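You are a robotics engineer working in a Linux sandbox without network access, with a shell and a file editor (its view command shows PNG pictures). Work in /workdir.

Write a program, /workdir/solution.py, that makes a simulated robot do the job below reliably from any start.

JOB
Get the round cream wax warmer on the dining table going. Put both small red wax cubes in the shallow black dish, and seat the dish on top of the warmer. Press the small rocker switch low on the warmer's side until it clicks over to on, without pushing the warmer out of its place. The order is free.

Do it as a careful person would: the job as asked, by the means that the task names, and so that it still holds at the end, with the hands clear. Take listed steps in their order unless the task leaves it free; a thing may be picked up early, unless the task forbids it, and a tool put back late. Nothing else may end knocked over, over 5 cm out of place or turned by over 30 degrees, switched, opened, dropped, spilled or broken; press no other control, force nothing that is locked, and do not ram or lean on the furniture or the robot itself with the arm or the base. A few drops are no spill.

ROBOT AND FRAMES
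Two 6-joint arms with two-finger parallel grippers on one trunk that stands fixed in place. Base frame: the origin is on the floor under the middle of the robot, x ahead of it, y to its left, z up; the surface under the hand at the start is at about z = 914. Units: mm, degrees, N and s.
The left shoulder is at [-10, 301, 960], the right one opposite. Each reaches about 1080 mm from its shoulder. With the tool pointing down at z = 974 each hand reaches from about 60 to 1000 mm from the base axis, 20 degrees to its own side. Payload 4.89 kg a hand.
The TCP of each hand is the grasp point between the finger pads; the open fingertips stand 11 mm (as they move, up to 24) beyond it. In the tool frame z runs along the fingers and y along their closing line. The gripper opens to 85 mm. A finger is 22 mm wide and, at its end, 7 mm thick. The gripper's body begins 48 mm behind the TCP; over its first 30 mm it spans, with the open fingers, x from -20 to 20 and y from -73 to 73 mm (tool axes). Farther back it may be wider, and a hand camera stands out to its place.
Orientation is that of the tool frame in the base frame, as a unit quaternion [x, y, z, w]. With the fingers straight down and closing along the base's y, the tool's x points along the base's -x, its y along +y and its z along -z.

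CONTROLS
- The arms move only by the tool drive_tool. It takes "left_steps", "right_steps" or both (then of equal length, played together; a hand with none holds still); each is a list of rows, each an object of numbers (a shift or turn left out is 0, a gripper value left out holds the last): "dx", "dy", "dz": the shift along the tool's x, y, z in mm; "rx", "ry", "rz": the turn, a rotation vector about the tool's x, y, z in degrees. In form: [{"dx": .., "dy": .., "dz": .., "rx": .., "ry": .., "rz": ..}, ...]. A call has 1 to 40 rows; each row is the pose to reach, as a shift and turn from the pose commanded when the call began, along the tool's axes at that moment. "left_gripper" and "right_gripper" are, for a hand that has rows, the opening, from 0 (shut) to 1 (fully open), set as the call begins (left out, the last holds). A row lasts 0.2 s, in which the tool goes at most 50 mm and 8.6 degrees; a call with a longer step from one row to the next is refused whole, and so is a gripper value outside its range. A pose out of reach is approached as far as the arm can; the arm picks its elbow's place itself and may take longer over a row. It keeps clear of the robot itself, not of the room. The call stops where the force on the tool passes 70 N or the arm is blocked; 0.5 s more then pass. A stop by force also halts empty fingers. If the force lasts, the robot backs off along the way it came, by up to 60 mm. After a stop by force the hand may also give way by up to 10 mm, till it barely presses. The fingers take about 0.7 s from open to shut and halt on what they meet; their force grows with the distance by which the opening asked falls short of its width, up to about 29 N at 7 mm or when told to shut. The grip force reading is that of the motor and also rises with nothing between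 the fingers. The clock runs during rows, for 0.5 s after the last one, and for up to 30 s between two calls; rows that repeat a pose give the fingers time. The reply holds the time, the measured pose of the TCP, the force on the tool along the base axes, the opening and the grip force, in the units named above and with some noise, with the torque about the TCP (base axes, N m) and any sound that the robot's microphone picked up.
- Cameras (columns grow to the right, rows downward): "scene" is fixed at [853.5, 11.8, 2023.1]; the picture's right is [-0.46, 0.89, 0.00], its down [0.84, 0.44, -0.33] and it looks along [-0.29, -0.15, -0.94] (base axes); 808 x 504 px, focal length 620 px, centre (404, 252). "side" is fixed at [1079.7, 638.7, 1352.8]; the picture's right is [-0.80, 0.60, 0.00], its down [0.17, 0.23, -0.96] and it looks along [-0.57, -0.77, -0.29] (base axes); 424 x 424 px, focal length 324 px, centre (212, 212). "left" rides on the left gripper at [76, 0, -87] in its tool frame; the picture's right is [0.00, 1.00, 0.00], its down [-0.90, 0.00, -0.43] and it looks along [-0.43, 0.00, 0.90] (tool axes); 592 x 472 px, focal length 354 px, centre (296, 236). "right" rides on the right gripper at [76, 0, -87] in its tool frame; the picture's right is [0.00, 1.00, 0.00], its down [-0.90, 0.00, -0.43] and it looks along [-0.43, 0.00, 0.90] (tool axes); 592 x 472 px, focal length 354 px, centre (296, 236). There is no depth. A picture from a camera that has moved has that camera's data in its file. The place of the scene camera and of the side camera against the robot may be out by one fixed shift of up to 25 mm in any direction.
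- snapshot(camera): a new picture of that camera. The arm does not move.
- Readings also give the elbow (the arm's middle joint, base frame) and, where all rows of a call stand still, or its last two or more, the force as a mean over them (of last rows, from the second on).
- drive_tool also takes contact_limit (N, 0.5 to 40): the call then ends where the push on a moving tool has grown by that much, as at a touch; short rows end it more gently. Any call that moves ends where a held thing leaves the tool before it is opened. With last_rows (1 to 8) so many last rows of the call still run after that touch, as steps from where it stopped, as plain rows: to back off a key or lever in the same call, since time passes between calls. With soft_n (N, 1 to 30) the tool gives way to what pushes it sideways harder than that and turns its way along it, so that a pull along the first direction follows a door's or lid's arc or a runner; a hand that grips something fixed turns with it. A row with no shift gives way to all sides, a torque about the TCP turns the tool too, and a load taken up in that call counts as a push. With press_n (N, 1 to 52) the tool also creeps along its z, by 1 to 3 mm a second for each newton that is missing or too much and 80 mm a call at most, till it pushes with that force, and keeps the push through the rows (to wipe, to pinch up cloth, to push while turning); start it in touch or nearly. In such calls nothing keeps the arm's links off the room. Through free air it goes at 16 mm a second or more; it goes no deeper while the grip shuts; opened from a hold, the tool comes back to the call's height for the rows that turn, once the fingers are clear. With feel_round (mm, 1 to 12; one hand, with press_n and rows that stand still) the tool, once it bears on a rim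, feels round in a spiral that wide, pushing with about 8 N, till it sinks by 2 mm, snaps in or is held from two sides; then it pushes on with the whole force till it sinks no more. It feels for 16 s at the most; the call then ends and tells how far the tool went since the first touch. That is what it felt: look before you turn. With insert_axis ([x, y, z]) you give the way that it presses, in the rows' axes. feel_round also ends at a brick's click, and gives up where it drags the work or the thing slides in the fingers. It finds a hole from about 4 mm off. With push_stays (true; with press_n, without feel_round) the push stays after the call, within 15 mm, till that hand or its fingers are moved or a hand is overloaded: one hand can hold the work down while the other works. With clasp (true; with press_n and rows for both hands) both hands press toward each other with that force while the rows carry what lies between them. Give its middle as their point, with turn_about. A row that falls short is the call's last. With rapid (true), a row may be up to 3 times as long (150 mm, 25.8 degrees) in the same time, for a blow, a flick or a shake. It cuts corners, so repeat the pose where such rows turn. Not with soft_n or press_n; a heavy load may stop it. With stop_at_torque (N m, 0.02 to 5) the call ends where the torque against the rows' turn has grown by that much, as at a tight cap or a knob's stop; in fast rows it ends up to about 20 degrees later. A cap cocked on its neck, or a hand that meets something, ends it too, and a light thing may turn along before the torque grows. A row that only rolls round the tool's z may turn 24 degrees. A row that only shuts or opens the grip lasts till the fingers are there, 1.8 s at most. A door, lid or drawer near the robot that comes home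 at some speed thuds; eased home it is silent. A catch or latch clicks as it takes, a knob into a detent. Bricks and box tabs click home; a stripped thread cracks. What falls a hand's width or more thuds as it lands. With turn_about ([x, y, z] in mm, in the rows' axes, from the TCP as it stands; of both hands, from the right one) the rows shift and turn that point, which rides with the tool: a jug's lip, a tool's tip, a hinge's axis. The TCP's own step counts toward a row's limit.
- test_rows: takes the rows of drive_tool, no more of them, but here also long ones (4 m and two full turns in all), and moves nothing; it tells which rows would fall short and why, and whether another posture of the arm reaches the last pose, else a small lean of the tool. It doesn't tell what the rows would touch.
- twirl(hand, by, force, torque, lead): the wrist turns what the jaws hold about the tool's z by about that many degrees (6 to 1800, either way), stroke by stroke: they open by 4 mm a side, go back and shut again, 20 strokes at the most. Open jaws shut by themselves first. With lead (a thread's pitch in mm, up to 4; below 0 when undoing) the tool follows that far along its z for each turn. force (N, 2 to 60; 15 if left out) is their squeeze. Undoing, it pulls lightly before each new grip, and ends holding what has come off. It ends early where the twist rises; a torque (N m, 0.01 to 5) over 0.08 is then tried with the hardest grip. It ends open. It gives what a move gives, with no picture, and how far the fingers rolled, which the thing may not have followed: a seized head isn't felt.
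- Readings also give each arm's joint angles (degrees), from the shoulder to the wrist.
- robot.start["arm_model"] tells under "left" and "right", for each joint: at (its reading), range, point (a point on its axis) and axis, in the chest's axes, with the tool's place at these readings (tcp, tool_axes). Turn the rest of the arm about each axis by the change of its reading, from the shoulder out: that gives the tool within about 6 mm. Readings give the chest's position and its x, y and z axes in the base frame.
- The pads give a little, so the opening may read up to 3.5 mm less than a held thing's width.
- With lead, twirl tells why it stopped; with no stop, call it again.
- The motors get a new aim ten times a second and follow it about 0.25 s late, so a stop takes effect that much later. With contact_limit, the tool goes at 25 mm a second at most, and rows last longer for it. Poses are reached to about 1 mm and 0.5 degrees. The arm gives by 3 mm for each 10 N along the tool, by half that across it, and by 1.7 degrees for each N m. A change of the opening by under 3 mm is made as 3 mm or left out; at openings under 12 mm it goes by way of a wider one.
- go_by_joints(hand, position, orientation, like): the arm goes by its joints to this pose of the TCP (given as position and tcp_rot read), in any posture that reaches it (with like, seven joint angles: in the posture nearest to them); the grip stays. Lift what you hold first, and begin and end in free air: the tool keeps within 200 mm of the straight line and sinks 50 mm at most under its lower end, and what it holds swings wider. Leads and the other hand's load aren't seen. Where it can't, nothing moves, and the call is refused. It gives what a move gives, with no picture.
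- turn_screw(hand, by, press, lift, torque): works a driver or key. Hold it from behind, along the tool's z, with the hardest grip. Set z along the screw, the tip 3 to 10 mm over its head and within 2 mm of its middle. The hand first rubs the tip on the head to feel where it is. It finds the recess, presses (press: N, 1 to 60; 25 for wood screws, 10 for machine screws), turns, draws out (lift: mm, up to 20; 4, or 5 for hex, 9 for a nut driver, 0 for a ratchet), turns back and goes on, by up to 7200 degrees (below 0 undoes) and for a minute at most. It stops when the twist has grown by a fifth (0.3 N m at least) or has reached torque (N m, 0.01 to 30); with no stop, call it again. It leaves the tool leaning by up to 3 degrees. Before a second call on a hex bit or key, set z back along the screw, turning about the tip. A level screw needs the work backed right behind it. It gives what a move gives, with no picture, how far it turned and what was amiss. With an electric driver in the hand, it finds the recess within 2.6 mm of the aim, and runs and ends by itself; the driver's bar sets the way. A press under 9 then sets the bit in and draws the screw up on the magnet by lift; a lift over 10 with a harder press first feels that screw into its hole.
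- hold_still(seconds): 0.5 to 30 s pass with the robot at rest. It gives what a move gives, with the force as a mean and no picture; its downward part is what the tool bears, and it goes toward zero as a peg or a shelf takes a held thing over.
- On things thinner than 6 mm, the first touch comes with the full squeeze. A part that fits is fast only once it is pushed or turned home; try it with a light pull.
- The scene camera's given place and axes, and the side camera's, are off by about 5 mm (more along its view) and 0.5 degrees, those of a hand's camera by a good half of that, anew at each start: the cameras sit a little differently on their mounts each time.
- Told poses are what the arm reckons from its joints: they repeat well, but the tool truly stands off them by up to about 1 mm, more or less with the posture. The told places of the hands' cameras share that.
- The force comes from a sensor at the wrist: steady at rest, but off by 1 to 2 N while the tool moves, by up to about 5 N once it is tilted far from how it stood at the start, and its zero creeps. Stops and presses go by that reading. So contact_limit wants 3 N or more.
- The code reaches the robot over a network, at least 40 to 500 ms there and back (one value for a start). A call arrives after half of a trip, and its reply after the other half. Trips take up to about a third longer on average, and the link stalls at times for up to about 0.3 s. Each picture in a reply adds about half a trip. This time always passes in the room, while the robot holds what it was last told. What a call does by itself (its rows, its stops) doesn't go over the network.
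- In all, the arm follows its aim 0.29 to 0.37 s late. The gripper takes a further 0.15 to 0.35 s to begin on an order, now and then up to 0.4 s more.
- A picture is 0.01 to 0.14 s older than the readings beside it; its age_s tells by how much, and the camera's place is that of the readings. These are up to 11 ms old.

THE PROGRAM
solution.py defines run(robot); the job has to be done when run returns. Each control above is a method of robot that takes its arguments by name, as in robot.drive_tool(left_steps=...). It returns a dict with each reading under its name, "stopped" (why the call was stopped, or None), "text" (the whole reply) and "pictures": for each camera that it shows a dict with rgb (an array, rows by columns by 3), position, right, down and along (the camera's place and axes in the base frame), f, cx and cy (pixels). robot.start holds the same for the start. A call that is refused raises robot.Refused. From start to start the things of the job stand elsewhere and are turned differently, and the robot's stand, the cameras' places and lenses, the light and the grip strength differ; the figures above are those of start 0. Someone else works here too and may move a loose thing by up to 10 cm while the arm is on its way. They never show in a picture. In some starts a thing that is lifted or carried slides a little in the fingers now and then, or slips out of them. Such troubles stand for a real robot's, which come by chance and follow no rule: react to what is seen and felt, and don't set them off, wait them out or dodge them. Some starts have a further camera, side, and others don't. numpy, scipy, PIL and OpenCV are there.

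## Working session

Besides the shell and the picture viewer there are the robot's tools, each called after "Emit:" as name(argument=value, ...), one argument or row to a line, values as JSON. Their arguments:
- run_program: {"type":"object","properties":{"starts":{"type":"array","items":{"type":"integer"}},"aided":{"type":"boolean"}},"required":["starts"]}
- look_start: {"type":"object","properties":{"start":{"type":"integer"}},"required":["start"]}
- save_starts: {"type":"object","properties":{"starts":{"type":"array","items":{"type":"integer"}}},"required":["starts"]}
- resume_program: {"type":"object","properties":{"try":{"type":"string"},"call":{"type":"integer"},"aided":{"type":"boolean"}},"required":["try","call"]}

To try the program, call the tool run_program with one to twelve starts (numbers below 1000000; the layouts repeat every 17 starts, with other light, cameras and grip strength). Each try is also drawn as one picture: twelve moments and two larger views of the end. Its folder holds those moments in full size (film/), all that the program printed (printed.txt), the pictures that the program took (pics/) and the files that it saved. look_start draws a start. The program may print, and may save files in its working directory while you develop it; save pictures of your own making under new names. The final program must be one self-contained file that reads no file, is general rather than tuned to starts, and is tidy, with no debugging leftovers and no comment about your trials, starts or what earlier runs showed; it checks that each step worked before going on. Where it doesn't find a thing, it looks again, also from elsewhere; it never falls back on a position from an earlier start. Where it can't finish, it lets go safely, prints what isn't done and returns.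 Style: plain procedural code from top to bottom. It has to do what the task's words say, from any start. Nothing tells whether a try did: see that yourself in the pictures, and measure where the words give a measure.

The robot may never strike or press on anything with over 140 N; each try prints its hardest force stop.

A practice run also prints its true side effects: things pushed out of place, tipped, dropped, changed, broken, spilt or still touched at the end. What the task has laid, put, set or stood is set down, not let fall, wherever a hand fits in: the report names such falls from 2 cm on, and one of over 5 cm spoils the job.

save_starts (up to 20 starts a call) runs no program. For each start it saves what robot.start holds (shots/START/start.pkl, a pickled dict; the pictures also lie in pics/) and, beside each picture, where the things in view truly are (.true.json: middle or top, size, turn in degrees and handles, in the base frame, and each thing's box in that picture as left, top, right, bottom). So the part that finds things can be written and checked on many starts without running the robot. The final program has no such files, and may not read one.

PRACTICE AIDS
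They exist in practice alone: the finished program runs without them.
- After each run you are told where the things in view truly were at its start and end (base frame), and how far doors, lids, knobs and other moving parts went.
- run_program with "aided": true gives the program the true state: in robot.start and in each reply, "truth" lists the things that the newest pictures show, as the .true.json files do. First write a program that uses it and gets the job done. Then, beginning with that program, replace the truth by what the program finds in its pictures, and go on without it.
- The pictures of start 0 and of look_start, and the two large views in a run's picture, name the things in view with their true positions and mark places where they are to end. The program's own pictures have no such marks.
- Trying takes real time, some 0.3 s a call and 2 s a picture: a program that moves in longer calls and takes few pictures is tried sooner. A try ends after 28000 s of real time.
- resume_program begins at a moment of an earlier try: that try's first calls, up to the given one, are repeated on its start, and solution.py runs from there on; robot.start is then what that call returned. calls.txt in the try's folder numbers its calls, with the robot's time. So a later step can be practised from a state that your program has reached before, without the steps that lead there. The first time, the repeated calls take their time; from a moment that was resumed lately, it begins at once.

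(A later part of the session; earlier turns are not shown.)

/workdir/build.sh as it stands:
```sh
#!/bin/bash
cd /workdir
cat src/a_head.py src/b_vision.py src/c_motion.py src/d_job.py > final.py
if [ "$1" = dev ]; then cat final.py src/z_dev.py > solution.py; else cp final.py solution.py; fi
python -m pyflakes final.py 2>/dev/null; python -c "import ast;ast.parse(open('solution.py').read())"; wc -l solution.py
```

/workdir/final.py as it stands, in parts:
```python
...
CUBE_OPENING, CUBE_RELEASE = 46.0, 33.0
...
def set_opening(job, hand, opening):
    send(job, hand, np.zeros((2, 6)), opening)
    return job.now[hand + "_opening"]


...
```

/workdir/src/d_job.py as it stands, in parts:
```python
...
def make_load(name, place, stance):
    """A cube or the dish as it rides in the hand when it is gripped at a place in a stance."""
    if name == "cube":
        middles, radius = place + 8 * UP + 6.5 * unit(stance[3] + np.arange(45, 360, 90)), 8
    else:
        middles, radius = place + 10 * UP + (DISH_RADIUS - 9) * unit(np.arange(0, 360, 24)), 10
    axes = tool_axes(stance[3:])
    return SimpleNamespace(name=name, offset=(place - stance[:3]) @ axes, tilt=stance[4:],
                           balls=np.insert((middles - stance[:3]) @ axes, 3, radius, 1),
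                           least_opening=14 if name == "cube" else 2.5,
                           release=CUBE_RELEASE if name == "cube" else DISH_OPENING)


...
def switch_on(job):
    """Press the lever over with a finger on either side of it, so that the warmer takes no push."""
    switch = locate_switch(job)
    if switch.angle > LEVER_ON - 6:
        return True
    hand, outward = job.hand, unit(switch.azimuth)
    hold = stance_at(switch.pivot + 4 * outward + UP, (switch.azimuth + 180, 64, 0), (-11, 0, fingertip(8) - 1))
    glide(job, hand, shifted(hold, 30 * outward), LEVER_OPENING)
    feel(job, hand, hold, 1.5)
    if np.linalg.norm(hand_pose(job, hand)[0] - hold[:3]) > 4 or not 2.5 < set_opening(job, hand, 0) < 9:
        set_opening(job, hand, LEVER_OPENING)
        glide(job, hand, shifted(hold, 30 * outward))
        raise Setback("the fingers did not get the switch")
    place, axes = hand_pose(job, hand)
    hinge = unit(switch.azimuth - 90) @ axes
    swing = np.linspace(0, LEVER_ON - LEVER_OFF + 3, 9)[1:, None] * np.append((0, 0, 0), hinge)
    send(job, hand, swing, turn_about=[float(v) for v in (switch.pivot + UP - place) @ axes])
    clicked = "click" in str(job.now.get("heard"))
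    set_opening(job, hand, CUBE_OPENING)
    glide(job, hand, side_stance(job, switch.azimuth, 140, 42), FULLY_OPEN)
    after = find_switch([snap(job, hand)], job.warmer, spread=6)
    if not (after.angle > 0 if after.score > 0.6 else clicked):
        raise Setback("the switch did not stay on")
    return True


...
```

```bash
cd /workdir && sed -i 's/least_opening=14 if name == "cube" else 2.5/least_opening=14 if name == "cube" else 1.2/' src/d_job.py && for d in runs/01[45]*; do echo "== $d"; sed -n '/>switch_on/,$p' $d/log.txt | grep -E "find_switch|locate_switch ->|op [0-9]\.| c |click|switch \[" | cut -c1-170 | sed 's/^ *//' ; done | head -230
```

```text
== runs/014_start10
find_switch -> <pivot=[ 894.7 -409.5 1007.1] azimuth=159.16 angle=-20.00 score=0.80> (0.19s)
find_switch -> <pivot=[ 894.6 -409.6 1007.4] azimuth=159.31 angle=-20.00 score=0.79> (0.27s)
locate_switch -> <pivot=[ 894.6 -409.6 1007.4] azimuth=159.31 angle=-20.00 score=0.79> (0.58s)
#99 t=187.0 R n=19 at [ 867.2 -398.9 1008.7] F [ 1.1 -2.7 -1.4] op 15.7 c  
#100 t=188.6 R n=2 at [ 867.2 -399.  1008.7] F [ 0.7 -2.8 -1.6] op 5.6   
truth: warmer switch [889, -408, 1005] now 0
#101 t=190.9 R n=8 at [ 874.8 -401.2 1028. ] F [ 1.6 -0.8 -1.2] op 5.6   click
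truth: cube [948, -445, 1080] z[1071, 1089] y69; dish [954, -430, 1077] z[1067, 1087] y-88; cube [960, -415, 1080] z[1071, 1089] y-21; warmer [950, -431, 1022] z[977
truth: cube [949, -445, 1080] z[1071, 1089] y68; warmer [951, -431, 1022] z[977, 1067] y-171; warmer switch [890, -407, 1009] now 40
find_switch -> <pivot=[ 893.8 -408.2 1007.6] azimuth=158.30 angle=20.00 score=0.69> (0.09s)
== runs/014_start11
find_switch -> <pivot=[ 844.7 -458.9 1006.4] azimuth=158.73 angle=-20.00 score=0.82> (0.19s)
find_switch -> <pivot=[ 844.7 -458.9 1006.7] azimuth=158.66 angle=-20.00 score=0.76> (0.23s)
locate_switch -> <pivot=[ 844.7 -458.9 1006.7] azimuth=158.66 angle=-20.00 score=0.76> (0.54s)
#68 t=127.5 R n=19 at [ 816.7 -447.5 1008. ] F [-0.7  0.9 -2.9] op 15.5 c  
#69 t=129.3 R n=2 at [ 816.6 -447.5 1007.9] F [-0.4  0.8 -2.6] op 5.5   
truth: dish [900, -479, 1077] z[1067, 1087] y-121; warmer [900, -480, 1022] z[977, 1067] y-171; warmer switch [839, -457, 1005] now 0
#70 t=131.6 R n=8 at [ 823.8 -451.2 1027.3] F [ 0.3  0.9 -2.4] op 5.5   click
truth: cube [892, -493, 1080] z[1071, 1089] y59; dish [902, -480, 1077] z[1067, 1088] y-120; cube [909, -466, 1080] z[1071, 1089] y-30; warmer [901, -480, 1022] z[97
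truth: dish [901, -480, 1077] z[1067, 1087] y-121; cube [909, -465, 1080] z[1071, 1089] y-30; warmer [901, -480, 1022] z[977, 1067] y-171; warmer switch [839, -457, 
find_switch -> <pivot=[ 855.1 -521.4 1008.7] azimuth=222.87 angle=-20.00 score=0.64> (0.10s)
#74 t=138.0 R n=5 at [ 739.  -417.4 1133.7] F [ 0.7  0.5 -1.7] op 84.8 c  
find_switch -> <pivot=[ 844.6 -458.5 1005.9] azimuth=158.34 angle=20.00 score=0.64> (0.16s)
find_switch -> <pivot=[ 844.6 -458.5 1006.2] azimuth=158.35 angle=20.00 score=0.62> (0.24s)
locate_switch -> <pivot=[ 844.6 -458.5 1006.2] azimuth=158.35 angle=20.00 score=0.62> (0.52s)
== runs/014_start12
find_switch -> <pivot=[ 894.2 -460.8 1005.4] azimuth=158.89 angle=-20.00 score=0.63> (0.18s)
find_switch -> <pivot=[ 893.9 -461.  1005.6] azimuth=159.17 angle=-20.00 score=0.63> (0.28s)
locate_switch -> <pivot=[ 893.9 -461.  1005.6] azimuth=159.17 angle=-20.00 score=0.63> (0.60s)
#222 t=479.6 R n=20 at [ 866.3 -450.8 1006.9] F [ 1.4 -1.8 -2.8] op 15.8 c  
#223 t=481.5 R n=2 at [ 866.3 -450.7 1006.8] F [ 1.3 -1.4 -2.3] op 5.8   
truth: dish [949, -480, 1077] z[1067, 1087] y-89; cube [947, -493, 1080] z[1071, 1089] y0; warmer switch [889, -459, 1005] now 0
#224 t=484.1 R n=8 at [ 874.1 -453.2 1026.7] F [ 0.5 -0.1 -3.3] op 5.8   click
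truth: cube [955, -463, 1080] z[1071, 1089] y83; dish [951, -480, 1077] z[1067, 1088] y-89; cube [948, -493, 1080] z[1071, 1089] y-1; warmer [951, -481, 1022] z[977,
truth: dish [951, -480, 1077] z[1067, 1087] y-89; warmer [951, -481, 1022] z[977, 1067] y-171; warmer switch [890, -458, 1009] now 40
find_switch -> <pivot=[ 893.5 -460.5 1005.6] azimuth=158.91 angle=20.00 score=0.68> (0.11s)
== runs/014_start13
find_switch -> <pivot=[ 844.4 -410.7 1006.4] azimuth=158.52 angle=-20.00 score=0.81> (0.18s)
find_switch -> <pivot=[ 844.2 -410.3 1006.6] azimuth=158.29 angle=-20.00 score=0.81> (0.25s)
locate_switch -> <pivot=[ 844.2 -410.3 1006.6] azimuth=158.29 angle=-20.00 score=0.81> (0.55s)
#84 t=163.0 R n=20 at [ 816.7 -399.  1007.3] F [ 4.5  0.5 -0.8] op 16.0 c  
#85 t=164.5 R n=2 at [ 816.6 -398.9 1007.4] F [ 4.6  0.6 -0.4] op 5.6   
truth: warmer [900, -430, 1022] z[977, 1067] y-171; warmer switch [839, -408, 1005] now 0
#86 t=166.9 R n=8 at [ 823.9 -402.3 1027.3] F [-0.1  1.7 -0.6] op 5.6   click
truth: cube [906, -418, 1080] z[1071, 1089] y-29; dish [900, -433, 1077] z[1067, 1088] y-93; cube [891, -446, 1080] z[1071, 1089] y151; warmer [900, -431, 1022] z[97
find_switch -> <pivot=[ 843.6 -409.9 1005.9] azimuth=158.12 angle=20.00 score=0.67> (0.11s)
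== runs/014_start14
find_switch -> <pivot=[ 894.5 -410.2 1008.6] azimuth=158.92 angle=-20.00 score=0.83> (0.21s)
find_switch -> <pivot=[ 894.5 -410.3 1008.3] azimuth=158.96 angle=-20.00 score=0.79> (0.26s)
locate_switch -> <pivot=[ 894.5 -410.3 1008.3] azimuth=158.96 angle=-20.00 score=0.79> (0.62s)
#83 t=199.9 R n=19 at [ 866.9 -399.3 1009.7] F [ 0.2  0.1 -1.2] op 16.0 c  
#84 t=202.2 R n=2 at [ 866.8 -399.3 1009.5] F [ 0.2  0.3 -1.5] op 5.7   
#85 t=204.9 R n=8 at [ 874.5 -401.8 1029. ] F [ 0.8  0.6 -2.7] op 5.7   
truth: cube [960, -416, 1080] z[1071, 1090] y-117; dish [952, -431, 1078] z[1067, 1088] y57; cube [947, -447, 1080] z[1071, 1089] y79; warmer [950, -431, 1022] z[976
#86 t=207.0 R n=2 at [ 874.4 -402.2 1029.9] F [-0.6  0.  -0.2] op 46.0   click
truth: cube [961, -415, 1080] z[1071, 1089] y-116; dish [953, -431, 1077] z[1067, 1087] y58; cube [948, -446, 1080] z[1071, 1089] y79; warmer [951, -431, 1022] z[977
find_switch -> <pivot=[ 893.9 -409.1 1009.1] azimuth=158.07 angle=20.00 score=0.86> (0.11s)
== runs/014_start15
find_switch -> <pivot=[ 844.6 -409.7 1007.2] azimuth=160.44 angle=-20.00 score=0.76> (0.19s)
find_switch -> <pivot=[ 844.5 -409.4 1007.2] azimuth=160.20 angle=-20.00 score=0.76> (0.27s)
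locate_switch -> <pivot=[ 844.5 -409.4 1007.2] azimuth=160.20 angle=-20.00 score=0.76> (0.58s)
#70 t=158.4 R n=20 at [ 816.9 -399.4 1008.7] F [1.4 1.4 3.4] op 15.6 c  
#71 t=160.3 R n=2 at [ 816.9 -399.5 1008.7] F [0.9 1.1 3.5] op 5.7   
truth: dish [899, -430, 1077] z[1067, 1087] y82; warmer [900, -430, 1022] z[977, 1067] y-171; warmer switch [839, -407, 1005] now -0
#72 t=162.9 R n=8 at [ 824.5 -402.1 1027.8] F [1.5 0.4 1.1] op 5.7   click
truth: cube [894, -446, 1080] z[1071, 1089] y159; dish [900, -430, 1077] z[1067, 1087] y82; cube [906, -417, 1080] z[1071, 1089] y-21; warmer [901, -430, 1022] z[977
truth: cube [894, -446, 1080] z[1071, 1089] y158; dish [901, -430, 1077] z[1067, 1087] y82; cube [906, -417, 1080] z[1071, 1089] y-22; warmer switch [840, -407, 1009
find_switch -> <pivot=[ 844.2 -407.8 1006.9] azimuth=158.84 angle=20.00 score=0.63> (0.10s)
== runs/014_start16
find_switch -> <pivot=[ 844.4 -409.4 1005.9] azimuth=160.62 angle=-20.00 score=0.85> (0.18s)
find_switch -> <pivot=[ 844.6 -409.6 1005.9] azimuth=160.75 angle=-20.00 score=0.82> (0.26s)
locate_switch -> <pivot=[ 844.6 -409.6 1005.9] azimuth=160.75 angle=-20.00 score=0.82> (0.57s)
#93 t=185.5 R n=20 at [ 816.2 -399.8 1007.1] F [-0.6 -1.2 -0.2] op 16.0 c  
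#94 t=187.3 R n=2 at [ 816.2 -399.6 1006.9] F [ 0.2 -1.3 -0.2] op 5.6   
truth: warmer switch [839, -408, 1005] now 0.1
#95 t=189.8 R n=8 at [ 824.1 -402.3 1026.6] F [ 1.5 -0.6 -2.2] op 5.6   click
truth: cube [906, -407, 1080] z[1071, 1089] y161; dish [898, -426, 1077] z[1067, 1088] y-5; cube [893, -438, 1080] z[1071, 1089] y159; warmer [901, -430, 1022] z[977
find_switch -> <pivot=[ 843.8 -409.  1005.6] azimuth=160.46 angle=23.00 score=0.69> (0.10s)
== runs/014_start6
find_switch -> <pivot=[ 843.6 -460.3 1008.4] azimuth=161.66 angle=-20.00 score=0.69> (0.18s)
find_switch -> <pivot=[ 843.6 -460.3 1008.4] azimuth=161.67 angle=-20.00 score=0.73> (0.25s)
locate_switch -> <pivot=[ 843.6 -460.3 1008.4] azimuth=161.67 angle=-20.00 score=0.73> (0.54s)
#68 t=126.4 R n=19 at [ 815.3 -451.7 1009.8] F [ 0.2 -1.4  0.4] op 15.6 c  
#69 t=127.9 R n=2 at [ 815.4 -451.6 1009.8] F [ 0.2 -1.   0.4] op 5.6   
truth: cube [892, -494, 1080] z[1071, 1089] y68; dish [898, -479, 1077] z[1067, 1087] y-14; cube [905, -462, 1080] z[1071, 1089] y-112; warmer [900, -481, 1022] z[97
#70 t=130.2 R n=8 at [ 822.8 -454.2 1029.1] F [ 0.2 -2.6 -2.2] op 5.6   click
truth: cube [893, -494, 1080] z[1071, 1089] y68; dish [898, -479, 1077] z[1067, 1088] y-14; cube [906, -463, 1080] z[1071, 1089] y-112; warmer [900, -481, 1022] z[97
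truth: cube [906, -462, 1080] z[1071, 1089] y-112; warmer switch [838, -458, 1009] now 40
find_switch -> <pivot=[ 841.7 -460.4 1008.4] azimuth=162.30 angle=20.00 score=0.53> (0.09s)
== runs/014_start7
find_switch -> <pivot=[ 844.8 -409.8 1005.5] azimuth=161.06 angle=-20.00 score=0.85> (0.18s)
find_switch -> <pivot=[ 845.  -409.7 1005.5] azimuth=160.95 angle=-20.00 score=0.81> (0.27s)
locate_switch -> <pivot=[ 845.  -409.7 1005.5] azimuth=160.95 angle=-20.00 score=0.81> (0.58s)
#88 t=206.8 R n=20 at [ 817.8 -399.9 1006.4] F [-1.2  1.7 -1.2] op 15.9 c  
#89 t=208.7 R n=2 at [ 817.6 -399.9 1006.5] F [-1.2  1.5 -1.5] op 5.6   
truth: cube [903, -414, 1080] z[1071, 1089] y171; dish [901, -430, 1077] z[1067, 1087] y-113; cube [897, -446, 1080] z[1071, 1089] y177; warmer [901, -431, 1022] z[9
#90 t=211.5 R n=8 at [ 824.8 -403.  1026.1] F [-0.1  0.8 -1.8] op 5.6   click
truth: cube [904, -415, 1080] z[1071, 1089] y172; dish [903, -430, 1077] z[1067, 1087] y-112; cube [899, -446, 1080] z[1071, 1089] y177; warmer [902, -431, 1022] z[9
find_switch -> <pivot=[ 844.9 -410.1 1005.5] azimuth=161.31 angle=20.00 score=0.77> (0.11s)
== runs/014_start8
find_switch -> <pivot=[ 846.1 -459.7 1004.8] azimuth=160.17 angle=-20.00 score=0.82> (0.17s)
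find_switch -> <pivot=[ 846.1 -459.7 1004.8] azimuth=160.16 angle=-20.00 score=0.80> (0.25s)
locate_switch -> <pivot=[ 846.1 -459.7 1004.8] azimuth=160.16 angle=-20.00 score=0.80> (0.54s)
#110 t=246.3 R n=20 at [ 818.3 -450.  1006.2] F [-2.7  3.  -0.6] op 15.5 c  
#111 t=248.2 R n=2 at [ 818.1 -449.9 1006.2] F [-2.7  3.5 -0.5] op 5.8   
truth: cube [909, -469, 1080] z[1071, 1089] y-54; dish [899, -478, 1077] z[1067, 1087] y-102; cube [887, -491, 1080] z[1071, 1089] y-40; warmer [901, -481, 1022] z[9
#112 t=250.8 R n=8 at [ 826.2 -452.9 1025.3] F [-0.4  1.1 -1.2] op 5.8   click
truth: cube [911, -469, 1080] z[1071, 1089] y-53; dish [901, -478, 1077] z[1067, 1087] y-102; cube [889, -492, 1080] z[1071, 1089] y-40; warmer [902, -481, 1022] z[9
find_switch -> <pivot=[ 845.8 -458.8 1005.3] azimuth=159.44 angle=20.00 score=0.76> (0.12s)
== runs/014_start9
find_switch -> <pivot=[ 794.1 -459.3 1007.7] azimuth=159.90 angle=-20.00 score=0.75> (0.17s)
find_switch -> <pivot=[ 794.  -459.5 1007.7] azimuth=160.15 angle=-20.00 score=0.78> (0.24s)
locate_switch -> <pivot=[ 794.  -459.5 1007.7] azimuth=160.15 angle=-20.00 score=0.78> (0.53s)
#70 t=145.8 R n=20 at [ 766.4 -450.2 1007.9] F [-0.7 -3.6 -6.5] op 15.6 c  
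#71 t=147.6 R n=2 at [ 766.5 -449.9 1008.1] F [-0.4 -3.6 -6.2] op 5.5   
truth: cube [871, -476, 1080] z[1071, 1089] y-89; dish [849, -479, 1077] z[1067, 1087] y-84; warmer switch [788, -459, 1005] now 0
#72 t=149.9 R n=8 at [ 773.2 -452.1 1027.7] F [ 0.  -1.7 -3. ] op 5.5   click
truth: dish [850, -479, 1077] z[1067, 1087] y-84; cube [852, -499, 1080] z[1071, 1089] y138; warmer [849, -481, 1022] z[977, 1067] y-170; warmer switch [788, -458, 1
find_switch -> <pivot=[ 792.8 -459.2 1007.7] azimuth=160.26 angle=20.00 score=0.69> (0.09s)
== runs/015_start17
find_switch -> <pivot=[ 793.8 -410.  1006.9] azimuth=159.64 angle=-20.00 score=0.75> (0.18s)
find_switch -> <pivot=[ 793.6 -409.8 1006.9] azimuth=159.55 angle=-20.00 score=0.77> (0.29s)
locate_switch -> <pivot=[ 793.6 -409.8 1006.9] azimuth=159.55 angle=-20.00 score=0.77> (0.60s)
#71 t=159.6 R n=20 at [ 766.2 -400.4 1007.5] F [ 1.9 -0.5 -0.8] op 16.3 c  
#72 t=161.3 R n=2 at [ 766.1 -400.3 1007.6] F [ 1.6 -0.3 -0.1] op 5.4   
truth: cube [856, -418, 1080] z[1071, 1089] y-119; dish [849, -430, 1077] z[1067, 1087] y-47; warmer switch [788, -409, 1005] now 0
#73 t=163.8 R n=8 at [ 773.4 -402.7 1026.9] F [ 0.5  0.1 -2. ] op 5.4   click
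truth: cube [857, -419, 1080] z[1071, 1089] y-120; dish [850, -431, 1077] z[1067, 1087] y-48; cube [840, -446, 1080] z[1071, 1089] y-30; warmer switch [788, -408, 10
truth: cube [858, -419, 1080] z[1071, 1089] y-120; dish [851, -431, 1077] z[1067, 1087] y-48; cube [841, -446, 1080] z[1071, 1089] y-30; warmer switch [789, -409, 10
find_switch -> <pivot=[ 792.6 -410.2 1006.9] azimuth=160.27 angle=20.00 score=0.50> (0.03s)
== runs/015_start18
find_switch -> <pivot=[ 845.9 -458.5 1008. ] azimuth=159.36 angle=-20.00 score=0.79> (0.18s)
find_switch -> <pivot=[ 845.9 -458.5 1008. ] azimuth=159.29 angle=-20.00 score=0.77> (0.27s)
locate_switch -> <pivot=[ 845.9 -458.5 1008. ] azimuth=159.29 angle=-20.00 score=0.77> (0.58s)
#68 t=127.5 R n=19 at [ 817.3 -448.  1010. ] F [-2.7  1.8  0.5] op 16.0 c  
#69 t=129.2 R n=2 at [ 817.9 -448.  1010. ] F [-2.   2.3  0.1] op 5.5   
truth: cube [890, -492, 1080] z[1071, 1089] y143; dish [898, -478, 1077] z[1067, 1087] y75; cube [909, -465, 1080] z[1071, 1089] y53; warmer [901, -481, 1022] z[977,
#70 t=131.5 R n=8 at [ 825.4 -451.4 1028.8] F [-1.6  2.8 -2.4] op 5.5   click
truth: cube [891, -493, 1080] z[1071, 1089] y143; dish [899, -479, 1077] z[1067, 1088] y75; cube [910, -466, 1080] z[1071, 1089] y53; warmer [901, -481, 1022] z[977,
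truth: dish [900, -479, 1077] z[1067, 1087] y75; cube [911, -466, 1080] z[1071, 1089] y53; warmer [902, -482, 1022] z[977, 1067] y-171; warmer switch [841, -458, 100
find_switch -> <pivot=[ 846.  -458.3 1008.5] azimuth=159.07 angle=20.00 score=0.70> (0.03s)
== runs/015_start19
find_switch -> <pivot=[ 894.5 -459.6 1005.4] azimuth=159.37 angle=-20.00 score=0.81> (0.20s)
find_switch -> <pivot=[ 894.3 -459.4 1005.7] azimuth=159.27 angle=-20.00 score=0.81> (0.26s)
locate_switch -> <pivot=[ 894.3 -459.4 1005.7] azimuth=159.27 angle=-20.00 score=0.81> (0.60s)
#68 t=138.5 R n=20 at [ 866.5 -449.  1007.2] F [ 1.9  0.5 -0.8] op 16.0 c  
#69 t=140.2 R n=2 at [ 866.4 -448.8 1006.1] F [ 1.   0.8 -0.9] op 5.4   
truth: dish [949, -479, 1077] z[1067, 1087] y131; cube [943, -493, 1080] z[1071, 1089] y-18; warmer switch [889, -458, 1005] now 0
#70 t=142.4 R n=8 at [ 873.6 -451.8 1026.4] F [-0.7  0.5 -1.5] op 5.4   click
truth: cube [961, -466, 1080] z[1071, 1089] y-34; dish [951, -479, 1077] z[1067, 1088] y132; cube [945, -494, 1080] z[1071, 1089] y-18; warmer [950, -481, 1022] z[97
find_switch -> <pivot=[ 894.5 -459.4 1004.4] azimuth=159.19 angle=20.00 score=0.76> (0.03s)
== runs/015_start20
find_switch -> <pivot=[ 794.6 -408.4 1007.4] azimuth=160.16 angle=-20.00 score=0.83> (0.19s)
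find_switch -> <pivot=[ 794.6 -408.5 1007.4] azimuth=160.30 angle=-20.00 score=0.81> (0.26s)
locate_switch -> <pivot=[ 794.6 -408.5 1007.4] azimuth=160.30 angle=-20.00 score=0.81> (0.59s)
#69 t=138.4 R n=20 at [ 766.5 -398.9 1008.6] F [2.8 0.6 1.7] op 16.0 c  
#70 t=139.9 R n=2 at [ 766.6 -398.9 1008.6] F [2.6 0.8 1.6] op 5.6   
truth: warmer switch [789, -408, 1005] now 0
#71 t=142.2 R n=8 at [ 774.6 -401.8 1028.2] F [ 2.5 -0.3 -1.7] op 5.6   click
truth: cube [841, -447, 1080] z[1071, 1089] y-122; dish [848, -433, 1077] z[1067, 1088] y-12; cube [858, -422, 1080] z[1071, 1089] y-124; warmer [851, -430, 1022] z[
truth: dish [848, -433, 1077] z[1067, 1087] y-12; warmer [851, -430, 1022] z[977, 1067] y-170; warmer switch [790, -408, 1009] now 40
find_switch -> <pivot=[ 794.4 -408.4 1007.4] azimuth=160.26 angle=20.00 score=0.76> (0.03s)
== runs/015_start21
find_switch -> <pivot=[ 844.  -409.9 1007. ] azimuth=159.76 angle=-20.00 score=0.81> (0.18s)
find_switch -> <pivot=[ 844.  -409.9 1007. ] azimuth=159.74 angle=-20.00 score=0.82> (0.26s)
locate_switch -> <pivot=[ 844.  -409.9 1007. ] azimuth=159.74 angle=-20.00 score=0.82> (0.57s)
#81 t=174.4 R n=20 at [ 816.5 -399.6 1008.3] F [ 0.4 -1.   1.1] op 16.3 c  
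#82 t=176.3 R n=2 at [ 816.6 -399.7 1008.1] F [ 0.4 -1.   1. ] op 5.5   
truth: cube [885, -448, 1080] z[1071, 1089] y52; warmer [900, -431, 1022] z[977, 1067] y-170; warmer switch [839, -408, 1005] now 0
#83 t=178.8 R n=8 at [ 824.2 -402.  1027.2] F [ 1.6 -1.  -1.1] op 5.5   click
truth: cube [886, -448, 1080] z[1071, 1089] y51; dish [898, -432, 1077] z[1067, 1087] y169; cube [904, -421, 1080] z[1071, 1089] y142; warmer [900, -431, 1022] z[977
find_switch -> <pivot=[ 843.7 -409.3 1007. ] azimuth=159.30 angle=20.00 score=0.72> (0.03s)
== runs/015_start22
find_switch -> <pivot=[ 894.1 -410.1 1008.2] azimuth=159.82 angle=-20.00 score=0.84> (0.17s)
find_switch -> <pivot=[ 894.  -410.3 1008. ] azimuth=159.98 angle=-20.00 score=0.81> (0.28s)
locate_switch -> <pivot=[ 894.  -410.3 1008. ] azimuth=159.98 angle=-20.00 score=0.81> (0.57s)
#84 t=182.6 R n=19 at [ 865.6 -399.7 1009.4] F [-0.1  2.4 -0.6] op 16.0 c  
#85 t=184.3 R n=2 at [ 865.7 -399.7 1009.4] F [-0.1  2.7 -0.9] op 5.8   
truth: warmer switch [889, -408, 1005] now 0
#86 t=186.8 R n=8 at [ 873.6 -402.8 1029.1] F [ 1.2  0.8 -2.6] op 5.8   click
truth: dish [953, -430, 1077] z[1067, 1088] y-38; cube [947, -446, 1080] z[1071, 1089] y72; warmer switch [889, -408, 1009] now 39
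truth: cube [956, -415, 1080] z[1071, 1089] y86; dish [953, -430, 1077] z[1067, 1087] y-38; cube [948, -447, 1080] z[1071, 1089] y72; warmer [951, -431, 1022] z[977,
find_switch -> <pivot=[ 892.8 -410.  1007.7] azimuth=160.13 angle=20.00 score=0.74> (0.03s)
== runs/015_start23
find_switch -> <pivot=[ 843.8 -459.7 1007.3] azimuth=159.82 angle=-20.00 score=0.80> (0.19s)
find_switch -> <pivot=[ 844.  -459.7 1007. ] azimuth=159.78 angle=-20.00 score=0.80> (0.27s)
locate_switch -> <pivot=[ 844.  -459.7 1007. ] azimuth=159.78 angle=-20.00 score=0.80> (0.59s)
#68 t=150.6 R n=19 at [ 816.2 -449.2 1007.8] F [-0.1 -1.   4.2] op 16.0 c  
#69 t=152.4 R n=2 at [ 816.2 -449.2 1007.6] F [-0.3 -0.6  4.4] op 5.5   
truth: warmer switch [839, -458, 1005] now 0.1
#70 t=155.2 R n=8 at [ 823.9 -451.7 1027.8] F [-0.1 -0.2  0.3] op 5.5   click
truth: cube [907, -463, 1080] z[1071, 1089] y70; dish [901, -478, 1077] z[1067, 1088] y-12; cube [895, -494, 1080] z[1071, 1089] y-109; warmer switch [839, -458, 100
find_switch -> <pivot=[ 843.6 -459.2 1006.3] azimuth=159.49 angle=20.00 score=0.61> (0.03s)
== runs/015_start24
find_switch -> <pivot=[ 845.  -409.4 1006.1] azimuth=161.40 angle=-20.00 score=0.82> (0.22s)
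find_switch -> <pivot=[ 845.  -409.3 1006.1] azimuth=161.37 angle=-20.00 score=0.78> (0.27s)
locate_switch -> <pivot=[ 845.  -409.3 1006.1] azimuth=161.37 angle=-20.00 score=0.78> (0.63s)
#82 t=199.6 R n=20 at [ 817.4 -400.2 1007.8] F [ 0.7  0.7 -0.2] op 15.6 c  
#83 t=201.7 R n=2 at [ 817.4 -400.2 1007.8] F [0.5 0.5 0. ] op 5.6   
truth: cube [902, -413, 1080] z[1071, 1089] y-163; dish [900, -429, 1077] z[1067, 1087] y-87; cube [909, -444, 1080] z[1071, 1089] y-161; warmer [901, -431, 1022] z[
#84 t=204.3 R n=8 at [ 824.8 -402.6 1027.2] F [ 1.1  0.  -0.9] op 5.6   click
truth: cube [904, -413, 1080] z[1071, 1089] y-163; dish [901, -429, 1077] z[1067, 1088] y-86; cube [910, -444, 1080] z[1071, 1089] y-161; warmer [901, -430, 1022] z[
find_switch -> <pivot=[ 843.8 -409.  1006.8] azimuth=161.46 angle=20.00 score=0.62> (0.03s)
== runs/015_start25
find_switch -> <pivot=[ 844.5 -460.  1007.4] azimuth=160.11 angle=-20.00 score=0.69> (0.18s)
find_switch -> <pivot=[ 844.5 -459.9 1007.2] azimuth=160.00 angle=-20.00 score=0.72> (0.25s)
locate_switch -> <pivot=[ 844.5 -459.9 1007.2] azimuth=160.00 angle=-20.00 score=0.72> (0.57s)
#73 t=150.9 R n=20 at [ 816.2 -449.7 1008.2] F [-0.6 -1.  -0.4] op 15.6 c  
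#74 t=152.5 R n=2 at [ 816.1 -449.5 1008.1] F [-0.5 -0.8 -0.2] op 5.5   
truth: cube [892, -494, 1080] z[1071, 1089] y-21; dish [899, -479, 1077] z[1067, 1087] y-84; warmer switch [839, -458, 1005] now 0
#75 t=154.8 R n=8 at [ 823.7 -452.7 1028.3] F [ 0.7  0.1 -1.7] op 5.5   click
truth: cube [893, -494, 1080] z[1071, 1089] y-21; dish [901, -479, 1077] z[1067, 1088] y-83; cube [905, -465, 1080] z[1071, 1089] y-20; warmer [900, -481, 1022] z[97
find_switch -> <pivot=[ 843.9 -460.1 1006.7] azimuth=160.40 angle=20.00 score=0.60> (0.03s)
== runs/015_start26
find_switch -> <pivot=[ 795.2 -459.1 1006.1] azimuth=160.81 angle=-20.00 score=0.82> (0.19s)
find_switch -> <pivot=[ 795.3 -459.1 1006.1] azimuth=160.78 angle=-20.00 score=0.80> (0.30s)
locate_switch -> <pivot=[ 795.3 -459.1 1006.1] azimuth=160.78 angle=-20.00 score=0.80> (0.63s)
#68 t=141.7 R n=20 at [ 767.1 -449.7 1007.1] F [ 0.6  2.7 -2. ] op 16.1 c  
#69 t=143.1 R n=2 at [ 767.  -449.8 1007.2] F [ 0.1  2.4 -2.1] op 5.7   
truth: warmer switch [789, -458, 1005] now 0
#70 t=145.4 R n=8 at [ 774.7 -452.6 1026.6] F [-1.8  0.3 -2.4] op 5.7   click
truth: cube [857, -464, 1080] z[1071, 1089] y-108; dish [851, -477, 1077] z[1067, 1088] y-85; cube [848, -493, 1080] z[1071, 1089] y162; warmer [851, -481, 1022] z[9
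truth: cube [858, -464, 1080] z[1071, 1089] y-108; dish [852, -478, 1077] z[1067, 1087] y-85; cube [849, -494, 1080] z[1071, 1089] y162; warmer switch [790, -458, 10
find_switch -> <pivot=[ 794.9 -458.7 1006.1] azimuth=160.55 angle=20.00 score=0.68> (0.03s)
== runs/015_start27
find_switch -> <pivot=[ 895.  -410.5 1006.5] azimuth=161.70 angle=-20.00 score=0.84> (0.18s)
find_switch -> <pivot=[ 895.  -410.5 1006.5] azimuth=161.69 angle=-20.00 score=0.84> (0.26s)
locate_switch -> <pivot=[ 895.  -410.5 1006.5] azimuth=161.69 angle=-20.00 score=0.84> (0.57s)
#82 t=202.1 R n=20 at [ 866.6 -401.4 1007.9] F [-1.2 -0.6 -0.9] op 16.3 c  
```

```bash
cd /workdir && python - <<'EOF'
D='src/d_job.py'
s=open(D).read()
old='''    clicked = "click" in str(job.now.get("heard"))
    set_opening(job, hand, CUBE_OPENING)
'''
new='''    heard = str(job.now.get("heard"))
    set_opening(job, hand, CUBE_OPENING)
    clicked = "click" in heard + str(job.now.get("heard"))
'''
assert old in s
open(D,'w').write(s.replace(old,new))
EOF
./build.sh dev
cat > brief.sh <<'EOF'
#!/bin/bash
# brief.sh PATTERN -> one line of steps per run
for d in /workdir/runs/$1; do echo -n "$(basename $d): "; grep -E "^ *>|^!!|follow_dish -> False" $d/log.txt | grep -vE "lower|release|>grip|park|>follow_dish|locate_switch|>let_go" | sed 's/ *>//; s/locate_/L/; s/take_/T/; s/put_in_dish/put/; s/ *follow_dish -> False.*/(moved)/; s/!! Done.*/DONE/' | tr '\n' ' '; echo; done
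EOF
chmod +x brief.sh
```

```text
1253 solution.py
```

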